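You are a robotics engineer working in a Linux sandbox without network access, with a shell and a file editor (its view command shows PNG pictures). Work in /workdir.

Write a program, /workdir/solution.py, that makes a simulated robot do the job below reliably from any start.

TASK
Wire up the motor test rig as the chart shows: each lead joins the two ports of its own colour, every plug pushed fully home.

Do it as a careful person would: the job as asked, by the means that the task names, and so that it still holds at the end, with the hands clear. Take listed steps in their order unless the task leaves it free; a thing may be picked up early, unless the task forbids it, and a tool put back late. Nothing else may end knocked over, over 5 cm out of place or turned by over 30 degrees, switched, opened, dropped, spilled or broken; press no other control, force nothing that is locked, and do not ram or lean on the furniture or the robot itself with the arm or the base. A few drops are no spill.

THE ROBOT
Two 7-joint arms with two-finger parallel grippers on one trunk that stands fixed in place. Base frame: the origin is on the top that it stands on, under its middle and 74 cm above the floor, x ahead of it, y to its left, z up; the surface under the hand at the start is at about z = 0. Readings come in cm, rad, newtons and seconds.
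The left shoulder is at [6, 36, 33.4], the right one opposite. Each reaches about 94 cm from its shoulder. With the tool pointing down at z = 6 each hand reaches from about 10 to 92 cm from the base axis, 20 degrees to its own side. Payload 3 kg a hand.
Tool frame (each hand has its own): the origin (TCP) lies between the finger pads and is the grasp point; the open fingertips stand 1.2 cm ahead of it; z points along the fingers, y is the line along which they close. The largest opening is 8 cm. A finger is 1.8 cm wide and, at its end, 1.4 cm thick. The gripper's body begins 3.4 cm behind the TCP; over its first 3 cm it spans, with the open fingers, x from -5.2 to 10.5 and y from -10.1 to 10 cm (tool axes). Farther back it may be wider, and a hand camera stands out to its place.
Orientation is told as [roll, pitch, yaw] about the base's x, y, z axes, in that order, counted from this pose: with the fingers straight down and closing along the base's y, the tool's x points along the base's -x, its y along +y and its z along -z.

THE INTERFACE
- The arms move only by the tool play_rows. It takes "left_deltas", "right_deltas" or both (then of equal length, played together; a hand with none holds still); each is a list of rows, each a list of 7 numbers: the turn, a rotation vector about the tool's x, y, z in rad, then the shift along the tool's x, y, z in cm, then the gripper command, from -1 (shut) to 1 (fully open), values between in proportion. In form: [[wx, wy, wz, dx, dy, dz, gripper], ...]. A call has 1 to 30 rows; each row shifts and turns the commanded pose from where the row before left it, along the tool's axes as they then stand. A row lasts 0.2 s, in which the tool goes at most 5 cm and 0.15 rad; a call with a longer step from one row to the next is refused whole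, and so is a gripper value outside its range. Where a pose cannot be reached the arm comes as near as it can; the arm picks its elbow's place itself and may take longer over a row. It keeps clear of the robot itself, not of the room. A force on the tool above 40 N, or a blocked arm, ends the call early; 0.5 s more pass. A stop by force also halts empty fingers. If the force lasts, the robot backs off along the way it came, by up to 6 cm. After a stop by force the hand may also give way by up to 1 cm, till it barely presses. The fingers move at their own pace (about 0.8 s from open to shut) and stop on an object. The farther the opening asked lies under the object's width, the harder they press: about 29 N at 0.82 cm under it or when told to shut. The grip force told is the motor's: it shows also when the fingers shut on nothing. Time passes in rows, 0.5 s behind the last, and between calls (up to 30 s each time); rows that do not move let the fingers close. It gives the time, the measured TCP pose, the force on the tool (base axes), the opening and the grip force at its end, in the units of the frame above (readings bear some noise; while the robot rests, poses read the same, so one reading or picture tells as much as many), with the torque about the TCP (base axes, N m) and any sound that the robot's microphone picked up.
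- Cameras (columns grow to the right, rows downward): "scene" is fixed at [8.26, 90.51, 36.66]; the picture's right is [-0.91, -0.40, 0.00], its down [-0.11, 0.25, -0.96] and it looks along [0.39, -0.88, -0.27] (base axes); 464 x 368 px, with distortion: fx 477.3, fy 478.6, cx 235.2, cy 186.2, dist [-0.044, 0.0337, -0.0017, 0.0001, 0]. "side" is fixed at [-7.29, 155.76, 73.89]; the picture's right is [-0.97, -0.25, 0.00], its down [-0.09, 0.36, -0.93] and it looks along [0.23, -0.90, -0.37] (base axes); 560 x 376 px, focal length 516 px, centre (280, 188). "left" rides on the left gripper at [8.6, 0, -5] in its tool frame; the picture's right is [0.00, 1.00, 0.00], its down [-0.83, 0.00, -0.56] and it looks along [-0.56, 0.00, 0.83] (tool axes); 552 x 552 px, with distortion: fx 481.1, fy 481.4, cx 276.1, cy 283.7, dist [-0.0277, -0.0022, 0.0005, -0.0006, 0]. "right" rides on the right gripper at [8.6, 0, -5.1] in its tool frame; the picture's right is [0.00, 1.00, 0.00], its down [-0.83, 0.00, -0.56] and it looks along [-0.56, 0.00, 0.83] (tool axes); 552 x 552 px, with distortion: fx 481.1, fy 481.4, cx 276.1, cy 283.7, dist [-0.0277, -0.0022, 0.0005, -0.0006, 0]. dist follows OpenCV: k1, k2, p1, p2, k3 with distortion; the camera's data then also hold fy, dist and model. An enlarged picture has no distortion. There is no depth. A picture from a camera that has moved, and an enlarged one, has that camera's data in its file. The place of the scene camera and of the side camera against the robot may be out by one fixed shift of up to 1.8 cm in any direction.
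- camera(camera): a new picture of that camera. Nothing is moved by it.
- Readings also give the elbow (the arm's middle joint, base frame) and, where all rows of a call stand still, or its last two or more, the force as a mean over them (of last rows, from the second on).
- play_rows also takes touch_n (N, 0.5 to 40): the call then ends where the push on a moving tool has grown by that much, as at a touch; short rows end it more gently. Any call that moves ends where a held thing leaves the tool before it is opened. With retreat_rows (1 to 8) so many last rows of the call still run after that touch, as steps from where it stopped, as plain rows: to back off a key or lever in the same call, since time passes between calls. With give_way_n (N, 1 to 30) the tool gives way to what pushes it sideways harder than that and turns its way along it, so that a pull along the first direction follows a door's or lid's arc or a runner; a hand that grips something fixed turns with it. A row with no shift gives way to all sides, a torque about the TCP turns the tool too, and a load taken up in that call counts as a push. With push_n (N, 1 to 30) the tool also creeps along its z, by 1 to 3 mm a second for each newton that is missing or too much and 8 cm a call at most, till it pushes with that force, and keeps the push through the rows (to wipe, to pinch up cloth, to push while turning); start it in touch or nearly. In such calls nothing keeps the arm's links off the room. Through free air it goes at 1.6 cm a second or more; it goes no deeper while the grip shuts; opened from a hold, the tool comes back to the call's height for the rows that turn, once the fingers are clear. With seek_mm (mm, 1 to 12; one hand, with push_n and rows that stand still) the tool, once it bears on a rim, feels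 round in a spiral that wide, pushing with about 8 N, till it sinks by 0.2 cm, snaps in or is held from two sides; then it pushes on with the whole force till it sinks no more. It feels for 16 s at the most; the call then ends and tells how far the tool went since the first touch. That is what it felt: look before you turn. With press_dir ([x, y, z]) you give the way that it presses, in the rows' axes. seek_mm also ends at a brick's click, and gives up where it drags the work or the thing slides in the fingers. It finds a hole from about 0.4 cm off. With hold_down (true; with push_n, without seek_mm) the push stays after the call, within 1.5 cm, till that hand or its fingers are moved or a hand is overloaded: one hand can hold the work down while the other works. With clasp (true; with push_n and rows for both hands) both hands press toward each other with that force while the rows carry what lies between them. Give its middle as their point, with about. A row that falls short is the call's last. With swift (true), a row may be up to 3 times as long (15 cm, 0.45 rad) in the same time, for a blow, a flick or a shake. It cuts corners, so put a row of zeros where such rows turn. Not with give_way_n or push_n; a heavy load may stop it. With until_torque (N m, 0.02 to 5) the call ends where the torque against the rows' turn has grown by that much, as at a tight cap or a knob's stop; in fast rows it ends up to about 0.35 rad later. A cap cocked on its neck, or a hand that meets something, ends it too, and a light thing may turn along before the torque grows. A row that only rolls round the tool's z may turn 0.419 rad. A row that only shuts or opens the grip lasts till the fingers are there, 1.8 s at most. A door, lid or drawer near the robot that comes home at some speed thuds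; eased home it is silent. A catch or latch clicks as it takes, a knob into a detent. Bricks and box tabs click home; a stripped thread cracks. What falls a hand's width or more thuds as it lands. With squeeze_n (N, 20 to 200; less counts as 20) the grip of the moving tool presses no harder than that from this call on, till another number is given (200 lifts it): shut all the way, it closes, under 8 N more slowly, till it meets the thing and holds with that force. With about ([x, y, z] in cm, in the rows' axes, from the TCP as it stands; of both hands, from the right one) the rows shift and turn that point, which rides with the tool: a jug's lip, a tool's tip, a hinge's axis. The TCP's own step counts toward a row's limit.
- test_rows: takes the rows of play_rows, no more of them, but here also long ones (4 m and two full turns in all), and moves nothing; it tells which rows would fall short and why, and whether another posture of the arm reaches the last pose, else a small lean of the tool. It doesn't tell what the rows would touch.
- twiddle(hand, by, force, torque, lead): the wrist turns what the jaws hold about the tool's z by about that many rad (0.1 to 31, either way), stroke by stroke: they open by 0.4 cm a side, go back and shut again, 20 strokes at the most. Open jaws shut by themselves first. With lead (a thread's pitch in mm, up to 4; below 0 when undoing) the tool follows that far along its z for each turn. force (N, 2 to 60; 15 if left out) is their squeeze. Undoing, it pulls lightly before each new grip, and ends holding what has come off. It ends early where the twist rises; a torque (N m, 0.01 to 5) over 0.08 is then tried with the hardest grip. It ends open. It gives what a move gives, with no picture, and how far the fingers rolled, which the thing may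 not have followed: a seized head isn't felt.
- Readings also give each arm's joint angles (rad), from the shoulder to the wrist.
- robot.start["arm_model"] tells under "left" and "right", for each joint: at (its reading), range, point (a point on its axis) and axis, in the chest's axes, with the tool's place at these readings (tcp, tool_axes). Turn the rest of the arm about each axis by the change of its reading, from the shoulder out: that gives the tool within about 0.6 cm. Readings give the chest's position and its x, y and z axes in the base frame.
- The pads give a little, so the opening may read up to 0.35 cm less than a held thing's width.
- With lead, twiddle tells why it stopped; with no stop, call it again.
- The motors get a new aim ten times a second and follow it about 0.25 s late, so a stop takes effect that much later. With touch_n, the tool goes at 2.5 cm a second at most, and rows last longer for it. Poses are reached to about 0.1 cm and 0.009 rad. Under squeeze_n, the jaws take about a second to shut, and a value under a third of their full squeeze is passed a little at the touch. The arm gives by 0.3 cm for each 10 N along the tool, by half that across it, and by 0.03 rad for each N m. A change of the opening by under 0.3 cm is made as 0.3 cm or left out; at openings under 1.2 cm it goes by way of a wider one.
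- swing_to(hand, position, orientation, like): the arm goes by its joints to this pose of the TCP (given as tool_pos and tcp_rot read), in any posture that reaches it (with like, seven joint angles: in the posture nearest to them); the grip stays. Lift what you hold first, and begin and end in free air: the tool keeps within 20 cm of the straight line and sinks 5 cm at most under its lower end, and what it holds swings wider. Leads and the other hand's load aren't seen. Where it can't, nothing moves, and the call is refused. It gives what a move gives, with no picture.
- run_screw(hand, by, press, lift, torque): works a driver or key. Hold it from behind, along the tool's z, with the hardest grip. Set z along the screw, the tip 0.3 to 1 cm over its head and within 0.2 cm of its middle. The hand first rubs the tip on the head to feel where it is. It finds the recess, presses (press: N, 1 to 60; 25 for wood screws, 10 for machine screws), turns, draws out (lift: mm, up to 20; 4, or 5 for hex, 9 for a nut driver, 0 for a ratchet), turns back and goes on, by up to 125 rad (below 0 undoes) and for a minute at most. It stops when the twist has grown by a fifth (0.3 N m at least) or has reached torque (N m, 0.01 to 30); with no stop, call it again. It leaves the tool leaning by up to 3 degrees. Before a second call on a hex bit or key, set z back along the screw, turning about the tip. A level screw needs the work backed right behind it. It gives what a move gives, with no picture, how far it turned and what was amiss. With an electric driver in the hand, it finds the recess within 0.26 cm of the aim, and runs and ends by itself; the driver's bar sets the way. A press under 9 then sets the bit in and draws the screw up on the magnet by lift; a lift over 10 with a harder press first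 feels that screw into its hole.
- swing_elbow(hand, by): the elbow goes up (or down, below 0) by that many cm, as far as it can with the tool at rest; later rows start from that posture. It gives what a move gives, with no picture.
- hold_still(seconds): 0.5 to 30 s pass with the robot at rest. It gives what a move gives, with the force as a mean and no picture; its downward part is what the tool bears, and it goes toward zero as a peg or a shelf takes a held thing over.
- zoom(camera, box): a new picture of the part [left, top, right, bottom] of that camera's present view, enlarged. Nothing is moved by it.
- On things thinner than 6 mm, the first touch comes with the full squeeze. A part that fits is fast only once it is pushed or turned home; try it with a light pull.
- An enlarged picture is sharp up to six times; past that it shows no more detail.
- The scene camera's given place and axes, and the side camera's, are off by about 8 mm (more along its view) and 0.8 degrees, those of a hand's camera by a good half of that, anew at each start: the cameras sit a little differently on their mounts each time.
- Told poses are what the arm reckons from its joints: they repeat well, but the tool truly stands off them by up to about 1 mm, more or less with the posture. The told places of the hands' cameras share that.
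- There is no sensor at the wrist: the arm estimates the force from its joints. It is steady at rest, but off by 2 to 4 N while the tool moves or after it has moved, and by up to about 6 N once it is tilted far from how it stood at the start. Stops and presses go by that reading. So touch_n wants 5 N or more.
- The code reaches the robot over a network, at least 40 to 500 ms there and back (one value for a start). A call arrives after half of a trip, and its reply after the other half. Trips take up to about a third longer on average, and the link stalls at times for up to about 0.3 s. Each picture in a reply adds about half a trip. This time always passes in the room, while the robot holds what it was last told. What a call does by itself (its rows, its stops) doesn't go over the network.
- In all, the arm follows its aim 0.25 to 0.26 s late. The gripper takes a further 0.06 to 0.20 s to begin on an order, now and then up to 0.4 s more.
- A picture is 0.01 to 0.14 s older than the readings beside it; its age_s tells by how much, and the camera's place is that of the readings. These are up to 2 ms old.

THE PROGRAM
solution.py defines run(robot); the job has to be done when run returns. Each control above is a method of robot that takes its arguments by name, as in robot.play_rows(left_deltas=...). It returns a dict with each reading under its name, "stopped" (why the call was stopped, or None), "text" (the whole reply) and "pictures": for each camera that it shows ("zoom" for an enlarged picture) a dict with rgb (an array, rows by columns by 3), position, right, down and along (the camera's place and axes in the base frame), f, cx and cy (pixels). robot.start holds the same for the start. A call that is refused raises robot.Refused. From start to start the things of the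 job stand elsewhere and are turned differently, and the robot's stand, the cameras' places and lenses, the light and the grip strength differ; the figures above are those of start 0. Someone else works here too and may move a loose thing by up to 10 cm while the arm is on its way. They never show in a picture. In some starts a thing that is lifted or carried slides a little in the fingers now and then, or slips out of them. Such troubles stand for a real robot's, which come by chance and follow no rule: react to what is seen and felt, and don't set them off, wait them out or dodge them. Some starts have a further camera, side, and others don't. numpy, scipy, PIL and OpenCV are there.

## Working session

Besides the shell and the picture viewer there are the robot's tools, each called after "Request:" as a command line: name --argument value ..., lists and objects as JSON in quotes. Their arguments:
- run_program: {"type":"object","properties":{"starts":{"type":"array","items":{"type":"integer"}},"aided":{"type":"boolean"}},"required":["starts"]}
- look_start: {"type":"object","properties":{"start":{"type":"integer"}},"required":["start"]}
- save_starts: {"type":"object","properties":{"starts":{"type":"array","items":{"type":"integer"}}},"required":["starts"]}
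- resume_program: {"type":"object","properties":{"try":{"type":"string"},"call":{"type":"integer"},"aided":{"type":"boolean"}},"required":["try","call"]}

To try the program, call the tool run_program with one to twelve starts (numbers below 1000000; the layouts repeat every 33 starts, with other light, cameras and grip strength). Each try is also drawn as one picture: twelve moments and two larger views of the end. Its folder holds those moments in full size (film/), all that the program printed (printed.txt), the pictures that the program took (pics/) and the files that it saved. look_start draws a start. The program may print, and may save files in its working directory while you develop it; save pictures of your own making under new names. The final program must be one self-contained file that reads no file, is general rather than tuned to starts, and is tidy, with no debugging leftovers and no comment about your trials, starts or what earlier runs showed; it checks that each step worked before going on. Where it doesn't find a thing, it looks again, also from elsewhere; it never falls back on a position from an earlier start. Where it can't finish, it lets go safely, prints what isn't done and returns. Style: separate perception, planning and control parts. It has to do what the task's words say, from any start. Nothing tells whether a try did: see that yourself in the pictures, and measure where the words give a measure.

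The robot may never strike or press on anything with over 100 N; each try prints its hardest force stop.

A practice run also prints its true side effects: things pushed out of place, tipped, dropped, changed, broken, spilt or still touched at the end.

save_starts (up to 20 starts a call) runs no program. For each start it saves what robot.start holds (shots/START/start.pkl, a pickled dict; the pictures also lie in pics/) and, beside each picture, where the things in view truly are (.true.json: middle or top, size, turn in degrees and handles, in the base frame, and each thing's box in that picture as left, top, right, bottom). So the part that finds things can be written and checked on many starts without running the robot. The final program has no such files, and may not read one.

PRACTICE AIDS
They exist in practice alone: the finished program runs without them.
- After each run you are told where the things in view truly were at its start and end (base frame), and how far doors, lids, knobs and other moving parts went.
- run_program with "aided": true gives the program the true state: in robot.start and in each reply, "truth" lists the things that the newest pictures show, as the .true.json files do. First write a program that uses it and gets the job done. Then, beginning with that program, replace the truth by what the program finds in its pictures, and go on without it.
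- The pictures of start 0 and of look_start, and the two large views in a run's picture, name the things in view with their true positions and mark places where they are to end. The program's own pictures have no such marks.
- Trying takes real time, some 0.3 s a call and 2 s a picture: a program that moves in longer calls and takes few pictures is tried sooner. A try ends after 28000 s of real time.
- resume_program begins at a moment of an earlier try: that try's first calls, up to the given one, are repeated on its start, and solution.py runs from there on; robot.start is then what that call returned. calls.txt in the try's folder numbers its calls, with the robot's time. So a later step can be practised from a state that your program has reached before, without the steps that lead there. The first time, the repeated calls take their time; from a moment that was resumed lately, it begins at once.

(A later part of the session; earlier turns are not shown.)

```bash
cd /workdir && cat src/h1_hands.py src/h2_eyes.py src/i_job.py
```

```text
# =============================================================================
# Control
# =============================================================================

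class Hands:
    """The robot's calls, with its latest readings and the hands' commanded openings."""

    def __init__(self, robot):
        self.robot = robot
        self.reading = robot.start
        self.opening = {hand: 8.0 for hand in HANDS}

    def pose(self, hand):
        roll, pitch, yaw = self.reading[hand + "_tcp_rot"]
        return tool_pose(self.reading[hand + "_tool_pos"], yaw, pitch, roll)

    def joints(self, hand):
        return np.array(self.reading[hand + "_joint angles"])

    def width(self, hand):
        return self.reading[hand + "_grip_width"]

    def force(self, hand):
        return np.array(self.reading[hand + "_ft_force"])

    def state(self):
        return {hand: (self.joints(hand), self.width(hand)) for hand in HANDS}

    def heard(self, sound):
        return any(line.startswith("heard") and sound in line for line in self.reading["text"].splitlines())

    def play(self, hand, poses, **options):
        """Lead the tool through the poses; tells why it was stopped, if it was."""
        steps = inverse(np.concatenate([self.pose(hand)[None], poses[:-1]])) @ poses
        rows = np.column_stack([Rotation.from_matrix(steps[:, :3, :3]).as_rotvec(), steps[:, :3, 3],
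                                np.full(len(steps), self.opening[hand] / 4 - 1)])
        rows[:, :6] = rows[:, :6].round(6)
        for first in range(0, len(rows), 30):
            self.reading = self.robot.play_rows(**{hand + "_deltas": rows[first:first + 30].tolist()}, **options)
            if self.reading["stopped"]:
                break
        return self.reading["stopped"]

    def slide(self, hand, goal, step=2.5):
        self.trace(hand, [goal], step)

    def trace(self, hand, corners, step):
        """Go straight from corner to corner; the last has to be reached."""
        legs = [straight(a, b, step) for a, b in zip([self.pose(hand), *corners], corners)]
        stopped, goal = self.play(hand, np.concatenate(legs)), corners[-1]
        if stopped or length((self.pose(hand) - goal)[:3, 3]) > 0.6 or angle_between(self.pose(hand), goal) > 0.06:
            raise Trouble(f"the {hand} hand did not get there ({stopped or 'out of reach'})")

    def probe(self, hand, goal, newtons, step=0.07):
        """Creep toward the goal; tells whether the tool met something."""
        return bool(self.play(hand, straight(self.pose(hand), goal, step), touch_n=newtons))

    def stand(self, hand, rows=1, **options):
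        return self.play(hand, np.array([self.pose(hand)] * rows), **options)

    def fingers(self, hand, opening):
        if opening != self.opening[hand] or abs(opening - self.width(hand)) > 0.3:
            self.opening[hand] = opening
            self.stand(hand)

    def swing(self, hand, arm, joints, halvings=3):
        pose = arm.poses(joints[None])[0]
        try:
            self.reading = self.robot.swing_to(
                hand=hand, position=pose[:3, 3].tolist(), like=joints.tolist(),
                orientation=Rotation.from_matrix(pose[:3, :3] @ TOOL_DOWN).as_euler("xyz").tolist())
        except self.robot.Refused as refusal:
            if not halvings:
                raise Trouble(f"the {hand} arm would not swing ({refusal})")
            self.swing(hand, arm, (self.joints(hand) + joints) / 2, halvings - 1)
            self.swing(hand, arm, joints, halvings - 1)
        if self.reading["stopped"]:
            raise Trouble(f"the {hand} arm was stopped ({self.reading['stopped']})")

    def picture(self, hand):
        return self.robot.camera(camera=hand)["pictures"][hand]

    def enlarged(self, hand, box):
        return self.robot.zoom(camera=hand, box=[int(round(v)) for v in box])["pictures"]["zoom"]
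class Eyes:
    """The hands' cameras, with what is known of their mounts and colours."""

    def __init__(self, hands, arms):
        self.hands, self.arms = hands, arms
        self.lenses = {hand: View(hands.reading["pictures"][hand]) for hand in HANDS}
        self.fittings = {hand: inverse(hands.pose(hand)) @ self.lenses[hand].told for hand in HANDS}
        self.mounts = {hand: np.eye(4) for hand in HANDS}
        self.palettes = dict.fromkeys(HANDS)

    def robot_balls(self, hand):
        """The hand's fingers and the other arm, which its camera may see."""
        partner, fingers = other(hand), finger_balls(self.hands.width(hand))
        centres, radii = self.arms[partner].balls(self.hands.joints(partner)[None], self.hands.width(partner))
        return np.vstack([centres[0], apply(self.hands.pose(hand), fingers[:, :3])]), np.r_[radii, fingers[:, 3]]

    def view(self, hand):
        return View(self.hands.picture(hand), self.mounts[hand], self.robot_balls(hand), self.palettes[hand])

    def close_view(self, hand, point, size):
        """An enlarged picture of a region `size` wide around the point."""
        lens = self.lenses[hand]
        lens.pose = self.hands.pose(hand) @ self.fittings[hand] @ self.mounts[hand]
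        bounds = np.array(lens.image.shape[1::-1])
        half = np.clip(lens.scale(point) * size / 2, bounds[0] / 12, bounds.min() / 2)
        middle = np.clip(lens.project(point), half, bounds - half)
        picture = self.hands.enlarged(hand, np.r_[middle - half, middle + half])
        return View(picture, self.mounts[hand], self.robot_balls(hand), self.palettes[hand])
# =============================================================================
# The job
# =============================================================================

class Job:
    def __init__(self, robot):
        self.hands, self.room, self.floor = Hands(robot), Room(), Floor()
        self.planner = Planner(robot.start, self.room, self.floor)
        self.arms = self.planner.arms
        self.eyes = Eyes(self.hands, self.arms)
        self.rigs = {}          # the rig's pose as each arm reckons it
        self.ports = {}         # colour: its two ports, the outer one first
        self.sighted = {colour: [] for colour in COLOURS}

    # --- moving ------------------------------------------------------------------------------------

    def go(self, hand, joints, load=None):
        """Swing to the posture; tells whether there was a way."""
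        if np.abs(self.hands.joints(hand) - joints).max() < 0.02:
            return True
        way = self.planner.route(hand, self.hands.state(), joints, load)
        for posture in way or ():
            self.hands.swing(hand, self.arms[hand], posture)
        return way is not None

    def go_to_any(self, hand, poses, dislike=0.0):
        joints, _, cost = self.planner.approaches(hand, np.array(poses), self.hands.width(hand),
                                                  near=self.hands.joints(hand))
        cost = cost + dislike
        cost[~self.planner.clear_of_partner(hand, joints, 8, self.hands.joints(other(hand)))] = np.inf
        return any(self.go(hand, joints[i]) for i in np.argsort(cost)[:3] if np.isfinite(cost[i]))

    def rest(self, hand):
        if not self.go(hand, self.planner.rests[hand]):
            raise Trouble(f"the {hand} arm found no way back")

    def look_at(self, hand, point, distance):
        ways = np.array(list(itertools.product((0, -40, 40, -80, 80), (0, -14, 12)))) * DEG
        poses = [viewing_pose(point, distance, yaw, STRAIGHT_DOWN + lean) for yaw, lean in ways]
        return self.go_to_any(hand, poses, np.abs(ways) @ (0.3, 4))

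    # --- getting to know the bench -----------------------------------------------------------------

    def study_rig(self):
        for hand in HANDS:
            pose = self.hands.pose(hand)
            self.hands.slide(hand, shifted(pose, max(36 - pose[2, 3], 0.1) * UP), 4)
        self.rest("right")
        for place in ((35, 3, 0), (25, 12, 0), (40, 18, 0), (35, -12, 0), (20, -5, 0)):
            if self.look_at("left", np.array(place), 44):
                self.room.rig = find_rig(self.eyes.view("left"))
                if self.room.rig is not None:
                    break
        else:
            raise Trouble("the rig was not found")
        for hand in HANDS:
            self.study_camera(hand)
            self.rest(hand)

    def study_camera(self, hand):
        """See the ports from several sides, to learn the camera's mount and colours and the rig's pose."""
        middle, views = apply(self.room.rig, (-3.5, 3, 2.6)), []
        for distance, yaw, pitch in ((38, 0, 34), (27, 0, 5), (27, 50, 5), (27, 95, 0), (27, 95, 28), (27, 140, 30)):
            if self.go_to_any(hand, [viewing_pose(middle, distance + more, -self.arms[hand].side * yaw * DEG, pitch * DEG)
                                     for more in (0, 6)], (0, 1)):
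                views.append(self.eyes.view(hand))
        self.eyes.mounts[hand], self.rigs[hand] = calibrate(views, self.room.rig)
        self.room.rig = self.rigs[hand]
        self.eyes.palettes[hand] = palette = Palette(views[0], self.room.rig)
        names = [palette.port_colour(views[0], place) for place in apply(self.room.rig, PORT_PLACES)]
        if all(names.count(colour) == 2 for colour in COLOURS):
            outward = np.argsort(-length(PORT_PLACES - (0, 3, 0)))
            self.ports = {colour: [port for port in outward if names[port] == colour] for colour in COLOURS}

    def survey(self):
        """Look the whole bench over for the chart and the loose plugs."""
        views = []
        for hand in HANDS:
            for x, y in ((15, 19), (40, 22)):
                if self.look_at(hand, np.array([x, self.arms[hand].side * y, 0]), 46):
                    views.append(self.eyes.view(hand))
                    self.floor.take_in(views[-1])
            self.rest(hand)
        chart = find_chart(self.floor)
        self.room.chart = self.room.chart if chart is None else chart
        for colour in COLOURS:
            if not self.wired(colour):
                shape = PlugShape(colour)
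                found = [plug for view in views for plug in find_plugs(view, shape, self.room)]
                self.sighted[colour] = distinct(found, shape)[:2]

    def wired(self, colour):
        return all(port in self.room.seated for port in self.ports[colour])

    # --- one plug ----------------------------------------------------------------------------------

    def errand(self, colour):
        shape, (first, second) = PlugShape(colour), sorted(self.ports[colour], key=lambda port: port in self.room.seated)
        return self.planner.errand(shape, first, self.room.port(second) if second in self.room.seated else None)

    def connect(self, colour):
        """Bring one more plug of the lead into its port."""
        errand = self.errand(colour)
        giver, load = self.pick_up(errand)
        load = self.hand_over(giver, load, errand)
        self.plug_in(other(giver), load, errand)

    def inspect(self, shape):
        """Look at the sighted plugs from above: the best grasp, its plug and the close view of it."""
        spot = np.mean([shape.centre(plug) for _, plug in self.sighted[shape.colour]], 0)
        hand = "left" if spot[1] > 0 else "right"
        if not self.look_at(hand, spot, 34):
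            raise Trouble("no view of the lead")
        self.hands.fingers(hand, 8)
        view = self.eyes.view(hand)
        self.floor.take_in(view)
        self.sighted[shape.colour] = find_plugs(view, shape, self.room)[:2]
        options = [(pick[0] - 5 * score, plug) for score, plug in self.sighted[shape.colour]
                   for pick in self.planner.picks(shape, plug)[:1]]
        if not options:
            raise Trouble("no plug to grasp")
        plug = min(options, key=lambda option: option[0])[1]
        view = self.eyes.close_view(hand, shape.centre(plug), 10)
        plug, fits = fit_plug([view], [1e-3], shape, plug, (0.02, 0.3, 0.3, 0.15, 0.01))
        return hand, plug, view

    def pick_up(self, errand):
        shape = errand.shape
        looker, plug, above = self.inspect(shape)
        curl = self.floor.curl(shape, plug) if errand.anchor is None else np.zeros(3)
        picks = self.planner.useful_picks(errand, plug, curl)
        if not picks:
            raise Trouble("no grasp")
        _, hand, way, pose, hover = picks[0]
        self.rest(other(hand))
        self.hands.fingers(hand, PICK_OPENING + 1.5)
        if not self.go(hand, hover):
            raise Trouble("no way to the plug")
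        near = self.eyes.close_view(hand, shape.points(plug, 2.0)[0], 7)
        plug, fits = locate_resting_plug([near, above], shape, plug, self.room)
        if fits[0] < 0.35:
            raise Trouble("the plug is not where it was")
        pose = self.planner.front_grasp(shape, plug, *way)
        if pose is None:
            raise Trouble("no room for the fingers")
        self.hands.opening[hand] = PICK_OPENING
        self.hands.slide(hand, backed(pose, 1.0), 1.5)
        self.hands.slide(hand, pose, 0.4)
        self.hands.fingers(hand, 0)
        if not 0.03 < self.hands.width(hand) < 1.3:
            raise Trouble("the pin is not between the fingers")
        load = Load(shape, centred(inverse(self.hands.pose(hand)) @ plug), errand.anchor, curl @ pose[:3, :3])
        _, top, _ = self.planner.lift(hand, self.hands.joints(hand), pose, load)
        self.hands.slide(hand, shifted(pose, 3 * UP), 1.0)
        self.hands.slide(hand, top, 2.0)
        return hand, load

    def hand_over(self, giver, load, errand):
        shape, taker = load.shape, other(giver)
        grip, insertions = self.planner.takers_grip(taker, errand)
        for meeting in self.planner.meetings(giver, self.hands.joints(giver), load, errand, grip, insertions)[:4]:
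            if self.go(giver, meeting.giving, load):
                break
        else:
            raise Trouble("the hands cannot meet")
        self.hands.fingers(taker, TAKE_OPENING)
        if not self.go(taker, meeting.hover):
            raise Trouble("no way to the other hand")
        plug = self.hands.pose(giver) @ load.hold
        view = self.eyes.close_view(taker, shape.centre(plug), 7)
        seen, fits = track_plug([view], [0.1], shape, plug, np.array((0.2, 0.02, 0.15, 0.02, 0.15)))
        plug = seen if fits[0] > 0.45 else plug
        self.hands.slide(taker, plug @ turn("z", meeting.roll) @ inverse(grip), 1.0)
        self.hands.fingers(taker, 0)
        if not 0.8 < self.hands.width(taker) < 1.3:
            raise Trouble("the plug is not between the fingers")
        self.hands.fingers(giver, PICK_OPENING + 1)
        self.hands.slide(giver, backed(self.hands.pose(giver), HOVER))
        self.rest(giver)
        hold = self.measure_hold(taker, shape, grip)
        return Load(shape, hold @ turn("z", -meeting.roll if shape.keyed else 0), load.anchor, meeting.curl)

    def measure_hold(self, hand, shape, hold):
        tool = self.hands.pose(hand)
        view = self.eyes.close_view(hand, shape.points(tool @ hold, 1.8)[0], 5)
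        plug, fits = track_plug([view], [0.03], shape, tool @ hold, np.array((0.25, 0.1, 0.25, 0.01, 0.1)))
        return centred(inverse(tool) @ plug) if fits[0] > 0.45 else hold

    def plug_in(self, hand, load, errand):
        shape, self.room.rig = load.shape, self.rigs[hand]
        ways = self.planner.insertions(hand, errand, load.hold, (0, np.pi) if shape.keyed else ROLLS,
                                       self.hands.joints(hand), load.curl)
        if load.anchor is None:
            way = self.lay_down(hand, load, errand, ways)
        else:
            way = next((way for way in ways[:4] if self.go(hand, way.hover, load)), None)
        if way is None:
            raise Trouble("no way to the port")
        tool = way.pose
        self.hands.slide(hand, shifted(tool, (shape.pin + 0.4) * UP), 1.2)
        press = -tool[2, :3]
        self.hands.stand(hand, 2, push_n=30, seek_mm=4, press_dir=press.tolist())
        snapped = self.hands.heard("snap")
        self.hands.fingers(hand, RELEASE_OPENING)
        self.hands.slide(hand, shifted(self.hands.pose(hand), 10 * UP))
        if not snapped:
            raise Trouble("the plug did not snap in")
        self.room.seated[errand.port] = BEARINGS[bearing_of(tool[:3, :3] @ load.curl)]
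        if load.anchor is not None:
            self.room.loops.append(self.ports[shape.colour])
        self.rest(hand)

    def lay_down(self, hand, load, errand, ways):
        for first, poses, way in itertools.islice(self.planner.lay_downs(hand, errand, ways, load.curl), 3):
            if self.go(hand, first, load):
                self.hands.trace(hand, poses[1:], 1.2)
                middle = self.room.port(errand.port) + 16 * unit((poses[0] - way.pose)[:3, 3] * (1, 1, 0))
                self.sighted[load.shape.colour] = [(1, lying_poses(middle * (1, 1, 0), [0], load.shape)[0])]
                return way
        return None


def centred(hold):
    """The hold once the fingers have pressed the plug into their middle plane."""
    along = unit(hold[:3, 2] * (1, 0, 1))
    across = np.array([0, 1.0, 0]) * np.sign(hold[1, 1])
    return make_pose(hold[:3, 3] * (1, 0, 1), np.column_stack([np.cross(across, along), across, along]))
```

```bash
cd /workdir && cat src/c_vision.py src/d1_rig.py src/d2_colours.py src/d3_plugs.py
```

```text
# =============================================================================
# Perception
# =============================================================================

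class View:
    """A picture with its camera. mount corrects the told place of a hand's camera, and
    balls (centres, radii) are parts of the robot that may be in the way."""

    def __init__(self, picture, mount=np.eye(4), balls=((), ()), palette=None):
        axes = np.column_stack([picture["right"], picture["down"], picture["along"]])
        self.told = make_pose(picture["position"], Rotation.from_matrix(axes).as_matrix())
        self.pose = self.told @ mount
        self.image = np.ascontiguousarray(picture["rgb"], np.float32)
        self.focal = np.array([picture["f"], picture.get("fy", picture["f"])])
        self.centre = np.array([picture["cx"], picture["cy"]])
        self.dist = picture.get("dist", (0, 0, 0, 0, 0))
        self.depth = self.ball_depths(self.local(np.reshape(balls[0], (-1, 3))), np.array(balls[1]))
        self.depth[:2] = self.depth[-2:] = self.depth[:, :2] = self.depth[:, -2:] = 0
        self.shares = palette.shares(self.image) if palette else {}

    @property
    def place(self):
        return self.pose[:3, 3]

    def local(self, points):
        return (np.asarray(points, float) - self.place) @ self.pose[:3, :3]

    def ball_depths(self, centres, radii):
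        """For each pixel, the depth of the nearest ball that covers it."""
        size = self.image.shape[1::-1]
        pixels = np.stack(np.meshgrid(*(np.arange(1.5, n, 4) for n in size)), -1)
        rays = unit(np.dstack([(pixels - self.centre) / self.focal, np.ones(pixels.shape[:2])]))
        along = rays @ centres.T
        covered = (along > 0) & (along ** 2 > (centres ** 2).sum(1) - radii ** 2)
        depths = np.min(np.where(covered, centres[:, 2], 1e3), -1, initial=1e3)
        return cv2.resize(np.float32(depths), size, interpolation=cv2.INTER_NEAREST)

    def scale(self, point):
        """Pixels to the cm at the point."""
        return self.focal[0] / max(self.local(point)[2], 1)

    def project(self, points):
        local = self.local(points)
        depth = np.maximum(local[..., 2], 1e-3)
        x, y = local[..., 0] / depth, local[..., 1] / depth
        k1, k2, p1, p2, k3 = self.dist
        r2 = np.minimum(x * x + y * y, 1.5)
        radial = 1 + r2 * (k1 + r2 * (k2 + r2 * k3))
        bent = np.stack([x * radial + 2 * p1 * x * y + p2 * (r2 + 2 * x * x),
                         y * radial + 2 * p2 * x * y + p1 * (r2 + 2 * y * y)], -1)
        return np.clip(bent * self.focal + self.centre, -1e4, 1e4)

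    def shows(self, points):
        """Whether the points lie in the picture, and not behind the robot."""
        depth = self.local(points)[..., 2]
        return (depth > 1) & (depth < self.sample(points, self.depth))

    def sample(self, points, image=None):
        """The picture's (or another image's) values where the points appear."""
        return lookup(self.image if image is None else image, self.project(points))


def lookup(image, pixels):
    places = np.asarray(pixels, np.float32).reshape(-1, 2)
    padded = np.resize(places, (len(places) // 512 + 1, 512, 2))
    values = cv2.remap(image, padded, None, cv2.INTER_LINEAR, borderMode=cv2.BORDER_REPLICATE)
    return values.reshape(-1, *image.shape[2:])[:len(places)].reshape(np.shape(pixels)[:-1] + image.shape[2:])


def ring(radius, count=40):
    return radius * np.array([flat(angle) for angle in np.arange(count) * 2 * np.pi / count])


def grid(low, high, step, height):
    """Points on a level plane; x grows with the rows and y with the columns."""
    x, y = np.meshgrid(np.arange(low[0], high[0], step), np.arange(low[1], high[1], step), indexing="ij")
    return np.stack([x, y, np.full_like(x, height, float)], -1)
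def find_rig(view):
    """The rig's rough pose from the pattern of its ports, or None."""
    step, height = 0.1, PORT_PLACES[4, 2]
    points = grid(view.place - 30, view.place + 30, step, height)
    brightness = np.log(view.sample(points).max(-1) + 15)
    rims = np.zeros(brightness.shape, np.float32)
    for inner, outer in zip(ring((DISC_RADIUS - 0.13) / step, 16), ring((DISC_RADIUS + 0.2) / step, 16)):
        rims += np.clip(moved(brightness, inner) - moved(brightness, outer), -0.2, 0.35) / (16 * 0.35)
    rims = cv2.dilate(rims * view.shows(points), np.ones((7, 7)))[::2, ::2]
    score, pose = best_placing(rims, points[::2, ::2], PORT_PLACES, np.ones(len(PORTS)), np.arange(-180, 180, 2))
    return pose if score > 0.45 else None


def find_chart(floor):
    """The pose of the chart's foot, where the bare table ends in a straight edge, or None."""
    half = CHART_WIDTH / 2
    edge, beyond = np.linspace(1 - half, half - 1, 20), [s * (half + d) for s in (-1, 1) for d in (1, 2, 3, 4)]
    spots = [(-0.5, y, 0) for y in edge] + [(0.5, y, 0) for y in edge] + [(0.7, y, 0) for y in beyond]
    weights = np.r_[np.ones(20), -np.ones(20), np.ones(8)]
    bare = cv2.blur((2 * floor.shares["table"] - 1) * floor.seen, (2, 2))[::2, ::2]
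    score, pose = best_placing(bare, floor.points[::2, ::2], spots, weights, np.arange(-30, 31))
    return pose if score > 0.55 else None


def best_placing(image, points, spots, weights, degrees):
    """The score and the pose on the table at which the spots meet the image's highest weighted mean."""
    step, best = points[1, 0, 0] - points[0, 0, 0], (-np.inf, None)
    for pose in (turn("z", yaw * DEG) for yaw in degrees):
        score = sum(w * moved(image, spot / step) for w, spot in zip(weights, apply(pose, spots))) / len(weights)
        score = cv2.blur(score, (2, 2))
        if score.max() > best[0]:
            best = (score.max(), shifted(pose, points.reshape(-1, 3)[score.argmax()] * (1, 1, 0)))
    return best


def moved(image, by):
    """The image in which each pixel holds the value found `by` (rows, columns) away."""
    return cv2.warpAffine(image, np.float32([[1, 0, -by[1]], [0, 1, -by[0]]]), image.shape[::-1])


def locate_discs(view, places, reach):
    """The middles of the ports' discs, which lie off their places by about one common shift
    within reach; NaN where a disc is not seen."""
    brightness = cv2.GaussianBlur(view.image.max(-1), (0, 0), 0.7)

    def snap(middles, reach, step):
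        shifts = grid((-reach, -reach), (reach, reach), step, 0).reshape(-1, 1, 1, 3)
        inner, outer = (view.sample(shifts + middles[:, None] + ring(DISC_RADIUS + d, 12), brightness)
                        for d in (-0.12, 0.15))
        return middles + shifts[np.clip(np.log((inner + 15) / (outer + 15)), -0.2, 0.3).sum((1, 2)).argmax(), 0]

    rays, radii = ring(1.0), DISC_RADIUS + np.linspace(-0.16, 0.16, 33)
    terms = np.column_stack([rays[:, :2], np.ones(len(rays))])
    discs = []
    for place in snap(places, reach, 0.13):
        place = snap(place[None], 0.42, 0.07)[0]
        for _ in range(2):
            drop = -np.gradient(view.sample(place + rays[:, None] * radii[:, None], brightness), axis=1)
            drop = np.maximum(drop - 0.5 * drop.max(1, keepdims=True), 0) + 1e-9
            fit, misses = robust_fit(terms, drop @ radii / drop.sum(1), 0.015)
            place = place + (*fit[:2], 0)
        good = np.mean(np.abs(misses) < 0.035) > 0.7 and view.shows(place + 1.2 * rays).all()
        discs.append(place if good else np.full(3, np.nan))
    return np.array(discs)


def robust_fit(terms, values, scale):
    """Linear least squares that heeds outliers little: the factors and what is left over."""
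    weights = np.ones(len(values))
    for widening in (8, 4, 2, 1, 1, 1):
        factors = np.linalg.lstsq(terms * weights[:, None], values * weights, rcond=None)[0]
        misses = values - terms @ factors
        weights = (1 + (misses / (scale * widening)) ** 2) ** -0.5
    return factors, misses


def small_pose(values):
    return make_pose(values[:3], Rotation.from_rotvec(values[3:]).as_matrix())


def calibrate(views, rig):
    """The camera's mount and the rig's pose that fit the ports in all views of one hand."""
    spread = np.array([0.5, 0.5, 0.5, 0.012, 0.012, 0.012, 2, 2, 0.05, 1e-3, 1e-3, 0.05])
    values = np.zeros(12)

    def places(x):
        for view in views:
            view.pose = view.told @ small_pose(x[:6])
        return apply(rig @ small_pose(x[6:]), PORT_PLACES)

    def misfit(x):
        ports = places(x)
        errors = [view.project(ports[seen]) - pixels for view, (seen, pixels) in zip(views, sightings)]
        return np.r_[np.concatenate(errors).ravel() / 3, x / spread]

    for reach in (2.6, 0.26):
        ports, sightings = places(values), []
        for view in views:
            discs = locate_discs(view, ports, reach)
            seen = np.isfinite(discs[:, 0])
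            seen &= seen.sum() >= 5
            sightings.append((seen, view.project(discs[seen])))
        if sum(seen.any() for seen, _ in sightings) < 3:
            raise Trouble("too few ports were seen")
        fit = least_squares(misfit, values, x_scale=spread, loss="soft_l1", f_scale=0.7)
        values = fit.x
    places(values)
    return small_pose(values[:6]), rig @ small_pose(values[6:])
def chroma(rgb):
    """log(R/G) and log(B/G), which shade and brightness leave nearly alone."""
    logs = np.log(rgb + 8)
    return logs[..., ::2] - logs[..., 1:2]


def lightness(rgb):
    return np.log(rgb + 8).mean(-1)


def soft_step(x):
    return 0.5 + 0.5 * np.tanh(x)


class Palette:
    """How one camera shows colours, gauged on the rig's grey plate and on the table around it."""

    HUES = {"red": (0.89, -0.11), "orange": (0.53, -0.71), "yellow": (0.09, -0.94), "blue": (-0.32, 0.68)}

    def __init__(self, view, rig):
        plate = view.sample(apply(rig, grid((-10, -10), (-6, 0), 0.5, RIG_PLATE[1][2]).reshape(-1, 3)))
        around = apply(rig, grid((-24, -20), (5, 26), 0.7, 0).reshape(-1, 3))
        table = view.sample(around[view.shows(around) & (box_distance(apply(inverse(rig), around), *RIG_PLATE) > 1)])
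        self.grey = np.median(chroma(plate), 0)
        self.tints = {"grey": np.zeros(2), "table": np.median(chroma(table), 0) - self.grey, **self.HUES}
        self.level = np.median(lightness(table))

    def port_colour(self, view, place):
        face = np.median(view.sample(place + ring(0.62)), 0)
        name = min(["grey", *self.HUES], key=lambda name: length(chroma(face) - self.grey - self.tints[name]))
        if name == "grey":
            return "white" if lightness(face) > self.level else "black"
        return name

    def shares(self, image):
        """For each colour, how far each pixel has it (0 to 1)."""
        image = cv2.GaussianBlur(image, (0, 0), 0.7)
        tint = chroma(image) - self.grey.astype(np.float32)
        clipped = soft_step((image - 245) / 5)
        fits = {}
        for name, centre in self.tints.items():
            strength = np.clip(tint @ unit(centre) / length(centre), 0.7, 1.5) if name in self.HUES else np.float32(1)
            misses = tint - strength[..., None] * np.float32(centre)
            misses[..., 0] *= 1 - clipped[..., 0] * (misses[..., 0] < 0)
            misses[..., 1] *= 1 - 0.4 * clipped[..., 1] * (misses[..., 1] > 0)
            fits[name] = 1 / (0.006 + (misses ** 2).sum(-1, dtype=np.float32)) ** 2
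        total = sum(fits.values())
        shares = {name: fit / total for name, fit in fits.items()}
        light = lightness(image) - self.level
        nearby = [cv2.GaussianBlur(cv2.resize(a, (24, 24), interpolation=cv2.INTER_AREA), (0, 0), 1.5)
                  for a in (light * shares["table"], shares["table"] + 0.03)]
        light -= cv2.resize(nearby[0] / nearby[1], light.shape[::-1])
        shares["white"] = shares["grey"] * soft_step((light + 0.05) / 0.25)
        dark = shares["table"] * soft_step((-0.55 - light) / 0.15)
        shares["black"] = shares["grey"] * soft_step((-0.3 - light) / 0.25) + dark
        shares["table"] -= dark
        shares["brass"] = shares["yellow"] + shares["orange"]
        return {name: np.float32(share) for name, share in shares.items()}


class Floor:
    """A map of the colours on the table, as they were last seen."""

    STEP = 0.2

    def __init__(self):
        self.points = grid((-6, -54), (70, 50), self.STEP, 0.2)
        self.seen = np.zeros(self.points.shape[:2], np.float32)
        self.shares = {name: 0 * self.seen for name in ("table", *COLOURS)}

    def take_in(self, view):
        shown = view.shows(self.points)
        self.seen[shown] = 1
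        for name, share in self.shares.items():
            share[shown] = view.sample(self.points[shown], view.shares[name])

    def sample(self, points, image):
        return lookup(image, (points - self.points[0, 0])[..., 1::-1] / self.STEP)

    def curl(self, shape, plug):
        """The level direction, square to a lying plug, in which the rest of its lead lies."""
        ahead = unit(plug[:3, 2] * (1, 1, 0))
        aside = np.cross(UP, ahead)
        spots = grid((-13, 1.2), (0, 6), 0.2, 0).reshape(-1, 3)
        sides = [self.sample(plug[:3, 3] + spots[:, :1] * ahead + side * spots[:, 1:2] * aside,
                             self.shares[shape.colour]).mean() for side in (1, -1)]
        return aside if sides[0] > sides[1] else -aside
def lying_poses(middles, yaws, shape, slopes=0.0):
    """Plug poses with the body's middle at these places; the pin points along the yaw."""
    yaws, slopes = np.broadcast_arrays(yaws, slopes)
    poses = np.tile(np.eye(4), (len(yaws), 1, 1))
    poses[:, :3, :3] = Rotation.from_euler("yz", np.column_stack([-90 * DEG - slopes, yaws + np.pi])).as_matrix()
    poses[:, :3, 3] = middles + shape.middle * poses[:, :3, 2]
    return poses


def plug_scores(view, shape, poses):
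    """How much the picture looks like a plug at each pose (1 at best), and how much of it is in view."""
    tips, axes = poses[:, None, :3, 3], poses[:, None, :3, 2]
    across = unit(np.cross(axes, tips - view.place))

    def share(colour, stations, widths, peak=False):
        aside = np.array([side * w for w in widths for side in (-1, 1)])[:, None]
        points = (tips - np.reshape(stations, (-1, 1)) * axes)[:, :, None] + aside * across[:, None]
        seen = view.shows(points)
        values = view.sample(points, view.shares[colour]) * seen
        if peak:
            return values.max(2).mean(1)
        return values.sum((1, 2)) / (seen.sum((1, 2)) + 0.5)

    colour, r = shape.colour, shape.radius
    stations = np.linspace(shape.pin + 0.2, shape.shoulder - 0.15, 5)
    body = share(colour, stations, (0.12, r - 0.17))
    pin = share(shape.pin_colour, np.linspace(0.15, shape.pin - 0.3, 3), (0.1,), peak=True)
    cable = share(colour, shape.end + np.array([0.1, 0.8, 1.2]), (0.08, 0.3), peak=True)
    flanks = share(colour, stations, (r + 0.22, r + 0.45))
    ends = share(colour, (shape.pin - 0.7, shape.pin - 0.4, shape.neck + 0.15, shape.end), (r,))
    ahead = share(colour, (-0.4, -0.8), (0.08, 0.3), peak=True)
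    score = body * (0.62 + 0.2 * pin + 0.18 * cable) - 0.7 * flanks - 0.35 * ends - 0.12 * ahead
    return score, view.shows(tips - stations[:, None] * axes).mean(1)


def polish(score, start, spread, random, rounds=5, count=120):
    """Climb from start to the values that score best, by ever narrower random trials."""
    best = np.array(start, float)
    for narrowing in 0.55 ** np.arange(rounds):
        trials = best + np.vstack([0 * best, random.normal(0, narrowing, (count, len(best))) * spread])
        scores = score(trials)
        best = trials[scores.argmax()]
    return best, scores.max()


def find_plugs(view, shape, room, least=0.5):
    """(score, pose) of the plugs of one colour that lie in view, the best first."""
    points = grid(view.place - 32, view.place + 32, 0.2, 0)
    points[..., 2] = room.floor_height(points) + shape.radius
    share = view.sample(points, view.shares[shape.colour]) * view.shows(points)
    blobs = cv2.GaussianBlur(share, (0, 0), 1.5) - cv2.GaussianBlur(share, (0, 0), 6)
    ridge = (blobs > 0.25) & (blobs > cv2.dilate(blobs, np.ones((3, 3))) - 0.04)
    middles = points[ridge][np.argsort(-blobs[ridge])]
    middles = middles[room.in_sight(middles, view.place)][:1000]
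    yaws = np.arange(0, 360, 15) * DEG
    scores = np.array([plug_scores(view, shape, lying_poses(middles, np.full(len(middles), yaw), shape))[0]
                       for yaw in yaws]).reshape(len(yaws), -1) if len(middles) else np.zeros((1, 1))
    random, found = np.random.default_rng(0), []
    while scores.max() > 0.6 * least and len(found) < 6:
        yaw, index = np.unravel_index(scores.argmax(), scores.shape)
        middle = middles[index]
        scores[:, length(middles - middle) < 1.0] = 0

        def poses(x):
            return lying_poses(middle + x[:, :3], x[:, 3], shape)

        x, score = max((polish(lambda x: np.prod(plug_scores(view, shape, poses(x)), 0),
                               (0, 0, 0, yaws[yaw] + half), (0.2, 0.2, 0, 0.1), random) for half in (0, np.pi)),
                       key=lambda result: result[1])
        found.append((score, poses(x[None])[0]))
    return distinct([(score, pose) for score, pose in found if score > least], shape)


def distinct(found, shape):
    """The best of each cluster of (score, pose), the best first."""
    kept = []
    for score, pose in sorted(found, key=lambda plug: -plug[0]):
        if all(length(shape.centre(pose) - shape.centre(near)) > 1.1 for _, near in kept):
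            kept.append((score, pose))
    return kept


def outline(view, pose, rings, spacing=0.08):
    """Points (in the plug's frame) on the outline of a round part, with the outline's outward normals."""
    points = np.concatenate([ring(radius, 32) - behind * UP for behind, radius in rings])
    pixels = view.project(apply(pose, points))
    hull = cv2.convexHull(np.float32(pixels), returnPoints=False)[:, 0]
    hull = np.r_[hull, hull[0]]
    sides = np.diff(pixels[hull], axis=0)
    way = np.r_[0, np.cumsum(length(sides))]
    marks = np.arange(0, way[-1], spacing * view.scale(pose[:3, 3]))
    normals = unit(sides[np.searchsorted(way, marks, "right") - 1, ::-1] * (1, -1))
    return np.column_stack([np.interp(marks, way, points[hull, i]) for i in range(3)]), normals


def edge_terms(view, shape, pose, reach):
    """For points on the plug's outline: how a small move of the plug shifts them outward, their normals,
    and how far out the picture has the edge (cm; NaN where it has none)."""
    parts = [(shape.colour, [(shape.pin, shape.radius), (shape.shoulder, shape.radius), (shape.neck, 0.25)], 1e3)]
    if not shape.keyed:
        parts.append((shape.pin_colour, [(0.05, 0.13), (0.2, 0.2), (shape.pin, 0.2)], shape.pin - 0.35))
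    scale, offsets, rows = view.scale(shape.centre(pose)), np.linspace(-1, 1, 41) * (reach + 0.06), []
    for colour, rings, limit in parts:
        points, normals = outline(view, pose, rings)
        used = view.shows(apply(pose, points)) & (-points[:, 2] < limit) & (-points[:, 2] < shape.neck - 0.05)
        points, normals = points[used], normals[used]
        pixels = view.project(apply(pose, points))
        share = lookup(view.shares[colour], pixels[:, None] + normals[:, None] * offsets[:, None] * scale)
        sums = np.cumsum(share - 0.5, 1)
        width = max(int(0.11 / (offsets[1] - offsets[0])), 3)
        padded = np.pad(sums, ((0, 0), (width, width)), "edge")
        steps = (2 * sums - padded[:, :-2 * width] - padded[:, 2 * width:]) / width
        at = np.clip((steps - 0.2 * np.abs(offsets) / reach).argmax(1), 1, len(offsets) - 2)
        before, peak, after = (np.take_along_axis(steps, at[:, None] + d, 1)[:, 0] for d in (-1, 0, 1))
        fraction = np.clip((before - after) / np.minimum(2 * (before + after - 2 * peak), -1e-6), -0.5, 0.5)
        found = np.where(peak > 0.35, offsets[at] + (fraction + 0.5) * (offsets[1] - offsets[0]), np.nan)
        moves = [view.project(apply(pose @ shape.nudge(0.01 * axis), points)) - pixels for axis in np.eye(5)]
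        rows.append(((np.array(moves) * normals).sum(-1).T / (0.01 * scale), normals, found))
    return [np.concatenate(column) for column in zip(*rows)]


def fit_plug(views, doubts, shape, guess, spread, first=np.zeros(5)):
    """Lay the plug's outline on the pictures. doubts tells by how much each view may be shifted (cm), and
    spread by how much the guess may be off (as in PlugShape.nudge). Gives the pose and, for each view,
    the share of the outline that fits."""
    values = np.r_[first, np.zeros(3 * len(views))]
    spread = np.r_[spread, np.ravel([(doubt, doubt, 0.03) for doubt in doubts])]
    for reach in (0.45, 0.35, 0.22, 0.15, 0.12):
        terms, misses = [], []
        for i, view in enumerate(views):
            slide = values[5 + 3 * i:7 + 3 * i] @ view.pose[:3, :2].T
            moves, normals, found = edge_terms(view, shape, shifted(guess @ shape.nudge(values[:5]), slide), reach)
            terms.append(np.pad(moves, ((0, 0), (0, 3 * len(views)))))
            terms[-1][:, 5 + 3 * i:8 + 3 * i] = np.column_stack([normals, np.ones(len(normals))])
            misses.append(found - values[7 + 3 * i])
        valid = np.isfinite(np.concatenate(misses))
        all_terms, all_misses = np.concatenate(terms)[valid], np.concatenate(misses)[valid]
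        change = np.zeros(len(values))
        for noise in reach * np.array([1, 0.5, 0.3, 0.2, 0.15]):
            weights = 1 / (0.05 ** 2 * (1 + ((all_misses - all_terms @ change) / noise) ** 2))
            change = np.linalg.solve(all_terms.T * weights @ all_terms + np.diag(spread ** -2.0),
                                     all_terms.T * weights @ all_misses - values / spread ** 2)
        values += change
    fits = [np.sum(np.abs(miss - term @ change) < 0.045) / (len(miss) + 10) for term, miss in zip(terms, misses)]
    return guess @ shape.nudge(values[:5]), fits


def track_plug(views, doubts, shape, guess, spread):
    """Like fit_plug, but from a rough guess; also gives each view's score."""
    def poses(trials):
        return np.array([guess @ shape.nudge(values) for values in trials])

    def score(trials):
        stack = poses(trials)
        return sum(plug_scores(view, shape, stack)[0] for view in views) - 0.01 * ((trials / spread) ** 2).sum(1)

    rough, _ = polish(score, np.zeros(5), spread, np.random.default_rng(0), count=250)
    pose, fits = fit_plug(views, doubts, shape, guess, spread, rough)
    return pose, fits


def locate_resting_plug(views, shape, guess, room):
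    """A plug's pose from two views of it; unless they show otherwise, it lies flat."""
    doubts = [1e-3, 0.1]
    pose, fits = track_plug(views, doubts, shape, guess, np.array((0.7, 0.4, 0.5, 0.12, 0.3)))
    middle = shape.centre(pose)
    rest = room.floor_height(middle) + shape.radius
    level = lying_poses((*middle[:2], rest), [np.arctan2(pose[1, 2], pose[0, 2])], shape)[0]
    level, level_fits = fit_plug(views, doubts, shape, level, (0.04, 0.4, 0.4, 0.1, 0.03))
    raised = (abs(pose[2, 2]) > 0.1 or middle[2] > rest + 0.3) and sum(fits) > sum(level_fits) + 0.08
    return (pose, fits) if raised else (level, level_fits)
```

```bash
cd /workdir && cat dev/x_dev.py dev/x_t1.py dev/env.py dev/l.sh dev/b.sh dev/aft.py dev/f.py; ls; ls runs 2>/dev/null | tail -5
```

```text
import pickle,time,traceback,functools
np.set_printoptions(precision=2,suppress=True,linewidth=200)
class Dev:
    F=None; n=0; robot=None; fits=[]; job=None; truth=None; depth=0
def note(*a): print(*a,file=Dev.F); Dev.F.flush()
class Spy:
    def __init__(s,r): s.r=r; s.start=r.start; s.Refused=r.Refused
    def __getattr__(s,name):
        def f(**k):
            Dev.n+=1
            try: r=getattr(s.r,name)(**k)
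            except s.Refused as e: note(f'   #{Dev.n} {name} REFUSED',str(e)[:300]); raise
            if 'truth' in r and r['truth']: Dev.truth=r['truth']
            if 'stopped' in r and 'left_tool_pos' in r:
                h=k.get('hand') or ('left' if 'left_deltas' in k else 'right')
                extra=[l for l in r['text'].splitlines() if l.startswith('heard') or 'touch' in l or 'short' in l or 'slid' in l]
                o={a:b for a,b in k.items() if a not in('hand','left_deltas','right_deltas','position','orientation','like','press_dir')}
                note(f'   #{Dev.n} t{r["t"]:.0f} {name[:4]} {h[0]}',np.array(r[h+'_tool_pos']),np.round(np.array(r[h+'_tcp_rot'])/DEG).astype(int),'w',r[h+'_grip_width'],'F',np.array(r[h+'_ft_force']).round(0),o or '',r['stopped'] or '',' '.join(extra)[:300])
            else: note(f'   #{Dev.n} {name}',k)
            return r
        return f
def brief(a):
    if isinstance(a,PlugShape): return a.colour
    if isinstance(a,Errand): return f'{a.shape.colour}>{a.port}'
    if isinstance(a,Load): return f'curl{a.curl}'
    if isinstance(a,(str,int,np.integer)): return str(a)
    return '.'
def trace(cls,name):
    f=getattr(cls,name)
    @functools.wraps(f)
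    def g(self,*a,**k):
        note(f'> {name}',*map(brief,a),'cpu',round(time.process_time()))
        return f(self,*a,**k)
    setattr(cls,name,g)
def pack(v):
    ok,b=cv2.imencode('.jpg',v.image.astype(np.uint8)[:,:,::-1],[cv2.IMWRITE_JPEG_QUALITY,97,cv2.IMWRITE_JPEG_SAMPLING_FACTOR,cv2.IMWRITE_JPEG_SAMPLING_FACTOR_444])
    return dict(jpg=b,pose=v.pose,focal=v.focal,centre=v.centre,dist=v.dist,**v.dev)
_vi=View.__init__
def _vinit(s,picture,mount=np.eye(4),balls=((),()),palette=None,*a,**k):
    _vi(s,picture,mount,balls,palette,*a,**k); s.dev=dict(balls=balls,palette=palette and dict(vars(palette)),n=Dev.n,truth=Dev.truth,tools=Dev.job and {h:(Dev.job.hands.pose(h),Dev.job.hands.width(h)) for h in HANDS})
View.__init__=_vinit
_fit=fit_plug
def fit_plug(views,doubts,shape,guess,spread,*a,**k):
    r=_fit(views,doubts,shape,guess,spread,*a,**k); pose=r[0]
    d=inverse(guess)@pose; c=apply(pose,(0,0,-shape.end/2))
    T=[t for t in (Dev.truth or []) if t['name']==shape.colour+' plug']
    t=min(T,key=lambda t:length(c-t['centre'])) if T else None
    note('   fit',len(Dev.fits),shape.colour,c,'slope',round(np.arcsin(pose[2,2])/DEG),'moved',shape.centre(d)+shape.middle*UP,d[:2,2],'fits',np.array(r[1]),'| err',t and c-t['centre'],t and t['tilt'])
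    Dev.fits.append(dict(views=[pack(v) for v in views],doubts=doubts,colour=shape.colour,guess=guess,spread=spread,pose=pose,fits=r[1],caller=[f.name for f in traceback.extract_stack()[-6:-1]]))
    return r
for _n in [n for n in vars(Job) if n not in('__init__','go','go_to_any','rest','look_at','wired','anchor','shape','errand') and not n.startswith('__') and callable(getattr(Job,n)) and not isinstance(vars(Job)[n],staticmethod)]: trace(Job,_n)
def dev_run(robot,body):
    Dev.F=open('log.txt','w')
    try:
        Dev.job=Job(Spy(robot)); body(Dev.job)
    except Exception as e:
        traceback.print_exc(file=Dev.F); print('EXC',str(e)[:100])
    pickle.dump(Dev.fits,open('fits.pkl','wb')); Dev.F.close()
def run(robot):
    def body(job):
        job.study_rig(); job.survey(); res=[]
        for c in ('orange','yellow','blue','white','red','black'):
            try:
                job.connect(c); job.connect(c)
            except Trouble as e:
                note('TROUBLE',c,e); res.append(f'{c}{sum(p in job.room.seated for p in job.ports[c])}: {e}')
                for h in HANDS:
                    job.hands.fingers(h,3)
                for h in HANDS:
                    if job.hands.pose(h)[2,3]<20: job.hands.play(h,straight(job.hands.pose(h),shifted(job.hands.pose(h),8*UP),2))
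                    job.rest(h)
            job.look_at('left',np.array([33,3,0]),36); job.hands.fingers('left',8); cv2.imwrite(f'after_{len(job.room.seated):02d}_{c}.jpg',job.hands.picture('left')['rgb'][:,:,::-1]); job.rest('left')
        print(len(job.room.seated),res)
    dev_run(robot,body)
import sys,glob,pickle,json,time
for _p in sorted(glob.glob('/workdir/src/*.py')): exec(compile(open(_p).read(),_p,'exec'))
np.set_printoptions(precision=2,suppress=True,linewidth=170)
def start(k): return pickle.load(open(f'/workdir/shots/{k}/start.pkl','rb'))
def loadpic(path):
    c=json.load(open(path[:-4]+'.json')); c['rgb']=cv2.imread(path)[:,:,::-1].copy(); return c
def survey(k):
    return pickle.load(open(sorted(glob.glob(f'/workdir/runs/*_start{k}/survey.pkl'))[-1],'rb'))
def save(ims,cols,path='/workdir/dev/a.png',scale=1):
    h=max(i.shape[0] for i in ims); w=max(i.shape[1] for i in ims); out=[]
    for i in ims:
        if i.ndim==2: i=np.dstack([i]*3)
        o=np.zeros((h+2,w+2,3),np.uint8); o[:i.shape[0],:i.shape[1]]=np.clip(i,0,255); out.append(o)
    while len(out)%cols: out.append(out[0]*0)
    a=np.vstack([np.hstack(out[i:i+cols]) for i in range(0,len(out),cols)])
    cv2.imwrite(path,cv2.resize(a,None,fx=scale,fy=scale,interpolation=cv2.INTER_AREA)[:,:,::-1])
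def own_balls(tool,opening):
    b=finger_balls(opening); return apply(tool,b[:,:3]),b[:,3]+0.15
CAL=pickle.load(open('/workdir/dev/cal.pkl','rb'))
def views_of(k,tags=('over',)):
    L=survey(k); P={h:Palette(View(p,CAL[k][h][0],own_balls(T,8)),CAL[k][h][1]) for t,h,p,_,T in L if t=='mid'}
    return [View(p,CAL[k][h][0],own_balls(T,8),P[h]) for t,h,p,_,T in L if t in tags]
def true_plugs(k):
    T={}
    for l in survey(k):
        for t in l[3]:
            if t['name'].endswith('plug'): T[(t['name'],tuple(t['centre']))]=t
    return list(T.values())

def room_of(k,V=None):
    room=Room(); room.rig=CAL[k]['left'][1]; F=Floor()
    for v in (V or views_of(k))[::-1]: F.take_in(v)
    room.chart=find_chart(F); return room,F
def draw_plug(im,v,sh,pose,S=1,col=(255,0,255)):
    for rings in ([(sh.pin,sh.radius),(sh.shoulder,sh.radius),(sh.neck,.25)],[(0.05,.13),(.2,.2),(sh.pin,.2)]):
        p,_=outline(v,pose,rings); u=(v.project(apply(pose,p))+.5)*S-.5
        for x in u: cv2.circle(im,np.round(x).astype(int).tolist(),1,col,-1)
def unpack(d):
    P=None
    if d['palette']: P=Palette.__new__(Palette); P.__dict__.update(d['palette'])
    R=d['pose']; pic=dict(rgb=cv2.imdecode(d['jpg'],1)[:,:,::-1],position=R[:3,3],right=R[:3,0],down=R[:3,1],along=R[:3,2],f=d['focal'][0],fy=d['focal'][1],cx=d['centre'][0],cy=d['centre'][1],dist=d['dist'])
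    return View(pic,np.eye(4),d['balls'],P)
def rundir(x=None):
    import os
    L=sorted(glob.glob(f'/workdir/runs/*_start{x}' if x is not None and '_' not in str(x) else f'/workdir/runs/{x or "*"}'),key=os.path.getmtime); return L[-1]
def fits_of(x=None): return pickle.load(open(rundir(x)+'/fits.pkl','rb'))
#!/bin/bash
# l.sh start [from-pattern] [n]
d=$(ls -dt /workdir/runs/*_start$1/ | head -1); echo $d; sed -n "/${2:-> connect}/,\$p" $d/log.txt | grep -v -e '^  File' -e '^    [ ~^a-zA-Z]' | cut -c1-${4:-200} | head -${3:-80}
#!/bin/bash
cd /workdir; python3 dev/build.py dev/x_dev.py dev/${1:-x_t1}.py; python3 -c "import ast;ast.parse(open('solution.py').read())"
import sys,glob,cv2,numpy as np,os
rows=[]
for k in sys.argv[1:]:
    d=max(glob.glob(f'/workdir/runs/*_start{k}'),key=os.path.getmtime); f=sorted(glob.glob(d+'/after_*.jpg'),key=os.path.getmtime)
    for p in f:
        im=cv2.resize(cv2.imread(p)[:460],(384,320),interpolation=cv2.INTER_AREA); cv2.putText(im,k+os.path.basename(p)[5:-4],(5,20),0,.6,(255,255,255),2); rows.append(im)
while len(rows)%4: rows.append(rows[0]*0)
cv2.imwrite('/workdir/dev/a.png',np.vstack([np.hstack(rows[i:i+4]) for i in range(0,len(rows),4)]))
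exec(open('/workdir/dev/env.py').read())
# usage: f.py start[:i,j,..] ...   [-s shows shares]
ims=[]; A=[a for a in sys.argv[1:] if a[0]!='-']
for a in A:
    x,_,idx=a.partition(':'); F=fits_of(x)
    for i in ([int(j) for j in idx.split(',')] if idx else range(len(F))):
        f=F[i]; sh=PlugShape(f['colour'])
        for d in f['views'][:None if '-a' in sys.argv else 1]:
            v=unpack(d); im=np.clip(v.image*1.2,0,255); im[v.depth<v.local(f['pose'][:3,3])[2]]*=0.8
            draw_plug(im,v,sh,f['guess'],1,(0,255,0)); draw_plug(im,v,sh,f['pose']); cv2.putText(im,f'{x}:{i}',(5,25),0,.8,(255,255,255),2); ims.append(im)
            if '-s' in sys.argv: ims.append(np.dstack([v.shares[sh.colour],v.shares[sh.pin_colour],v.shares['table']*.4])*255)
save(ims,min(len(ims),4),scale=.62 if len(ims)>2 else 1)
dev
pics
runs
shots
solution.py
src
start0
032_start1
032_start2
032_start3
032_start4
032_start8
```

```bash
cd /workdir && git add -A src dev/*.py dev/*.sh >/dev/null 2>&1; git commit -qm "checkpoint" >/dev/null 2>&1; ls runs/032_start2 runs/031_start1 | head -40; ls start0/pics; ls shots | head -40 | tr '\n' ' '
```

```text
runs/031_start1:
after_02_orange.jpg
after_02_yellow.jpg
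after_03_blue.jpg
after_03_red.jpg
after_03_white.jpg
after_05_black.jpg
calls.txt
film
film.png
fits.pkl
log.txt
pics
printed.txt
solution.py

runs/032_start2:
after_black.jpg
after_blue.jpg
after_orange.jpg
calls.txt
film
film.png
fits.pkl
log.txt
pics
printed.txt
solution.py
000_left.json
000_left.png
000_right.json
000_right.png
000_scene.json
000_scene.png
000_side.json
000_side.png
0 1 10 11 12 13 14 15 16 17 18 19 2 20 21 22 23 24 25 26 27 28 29 3 30 31 32 4 5 6 7 8 9 
```

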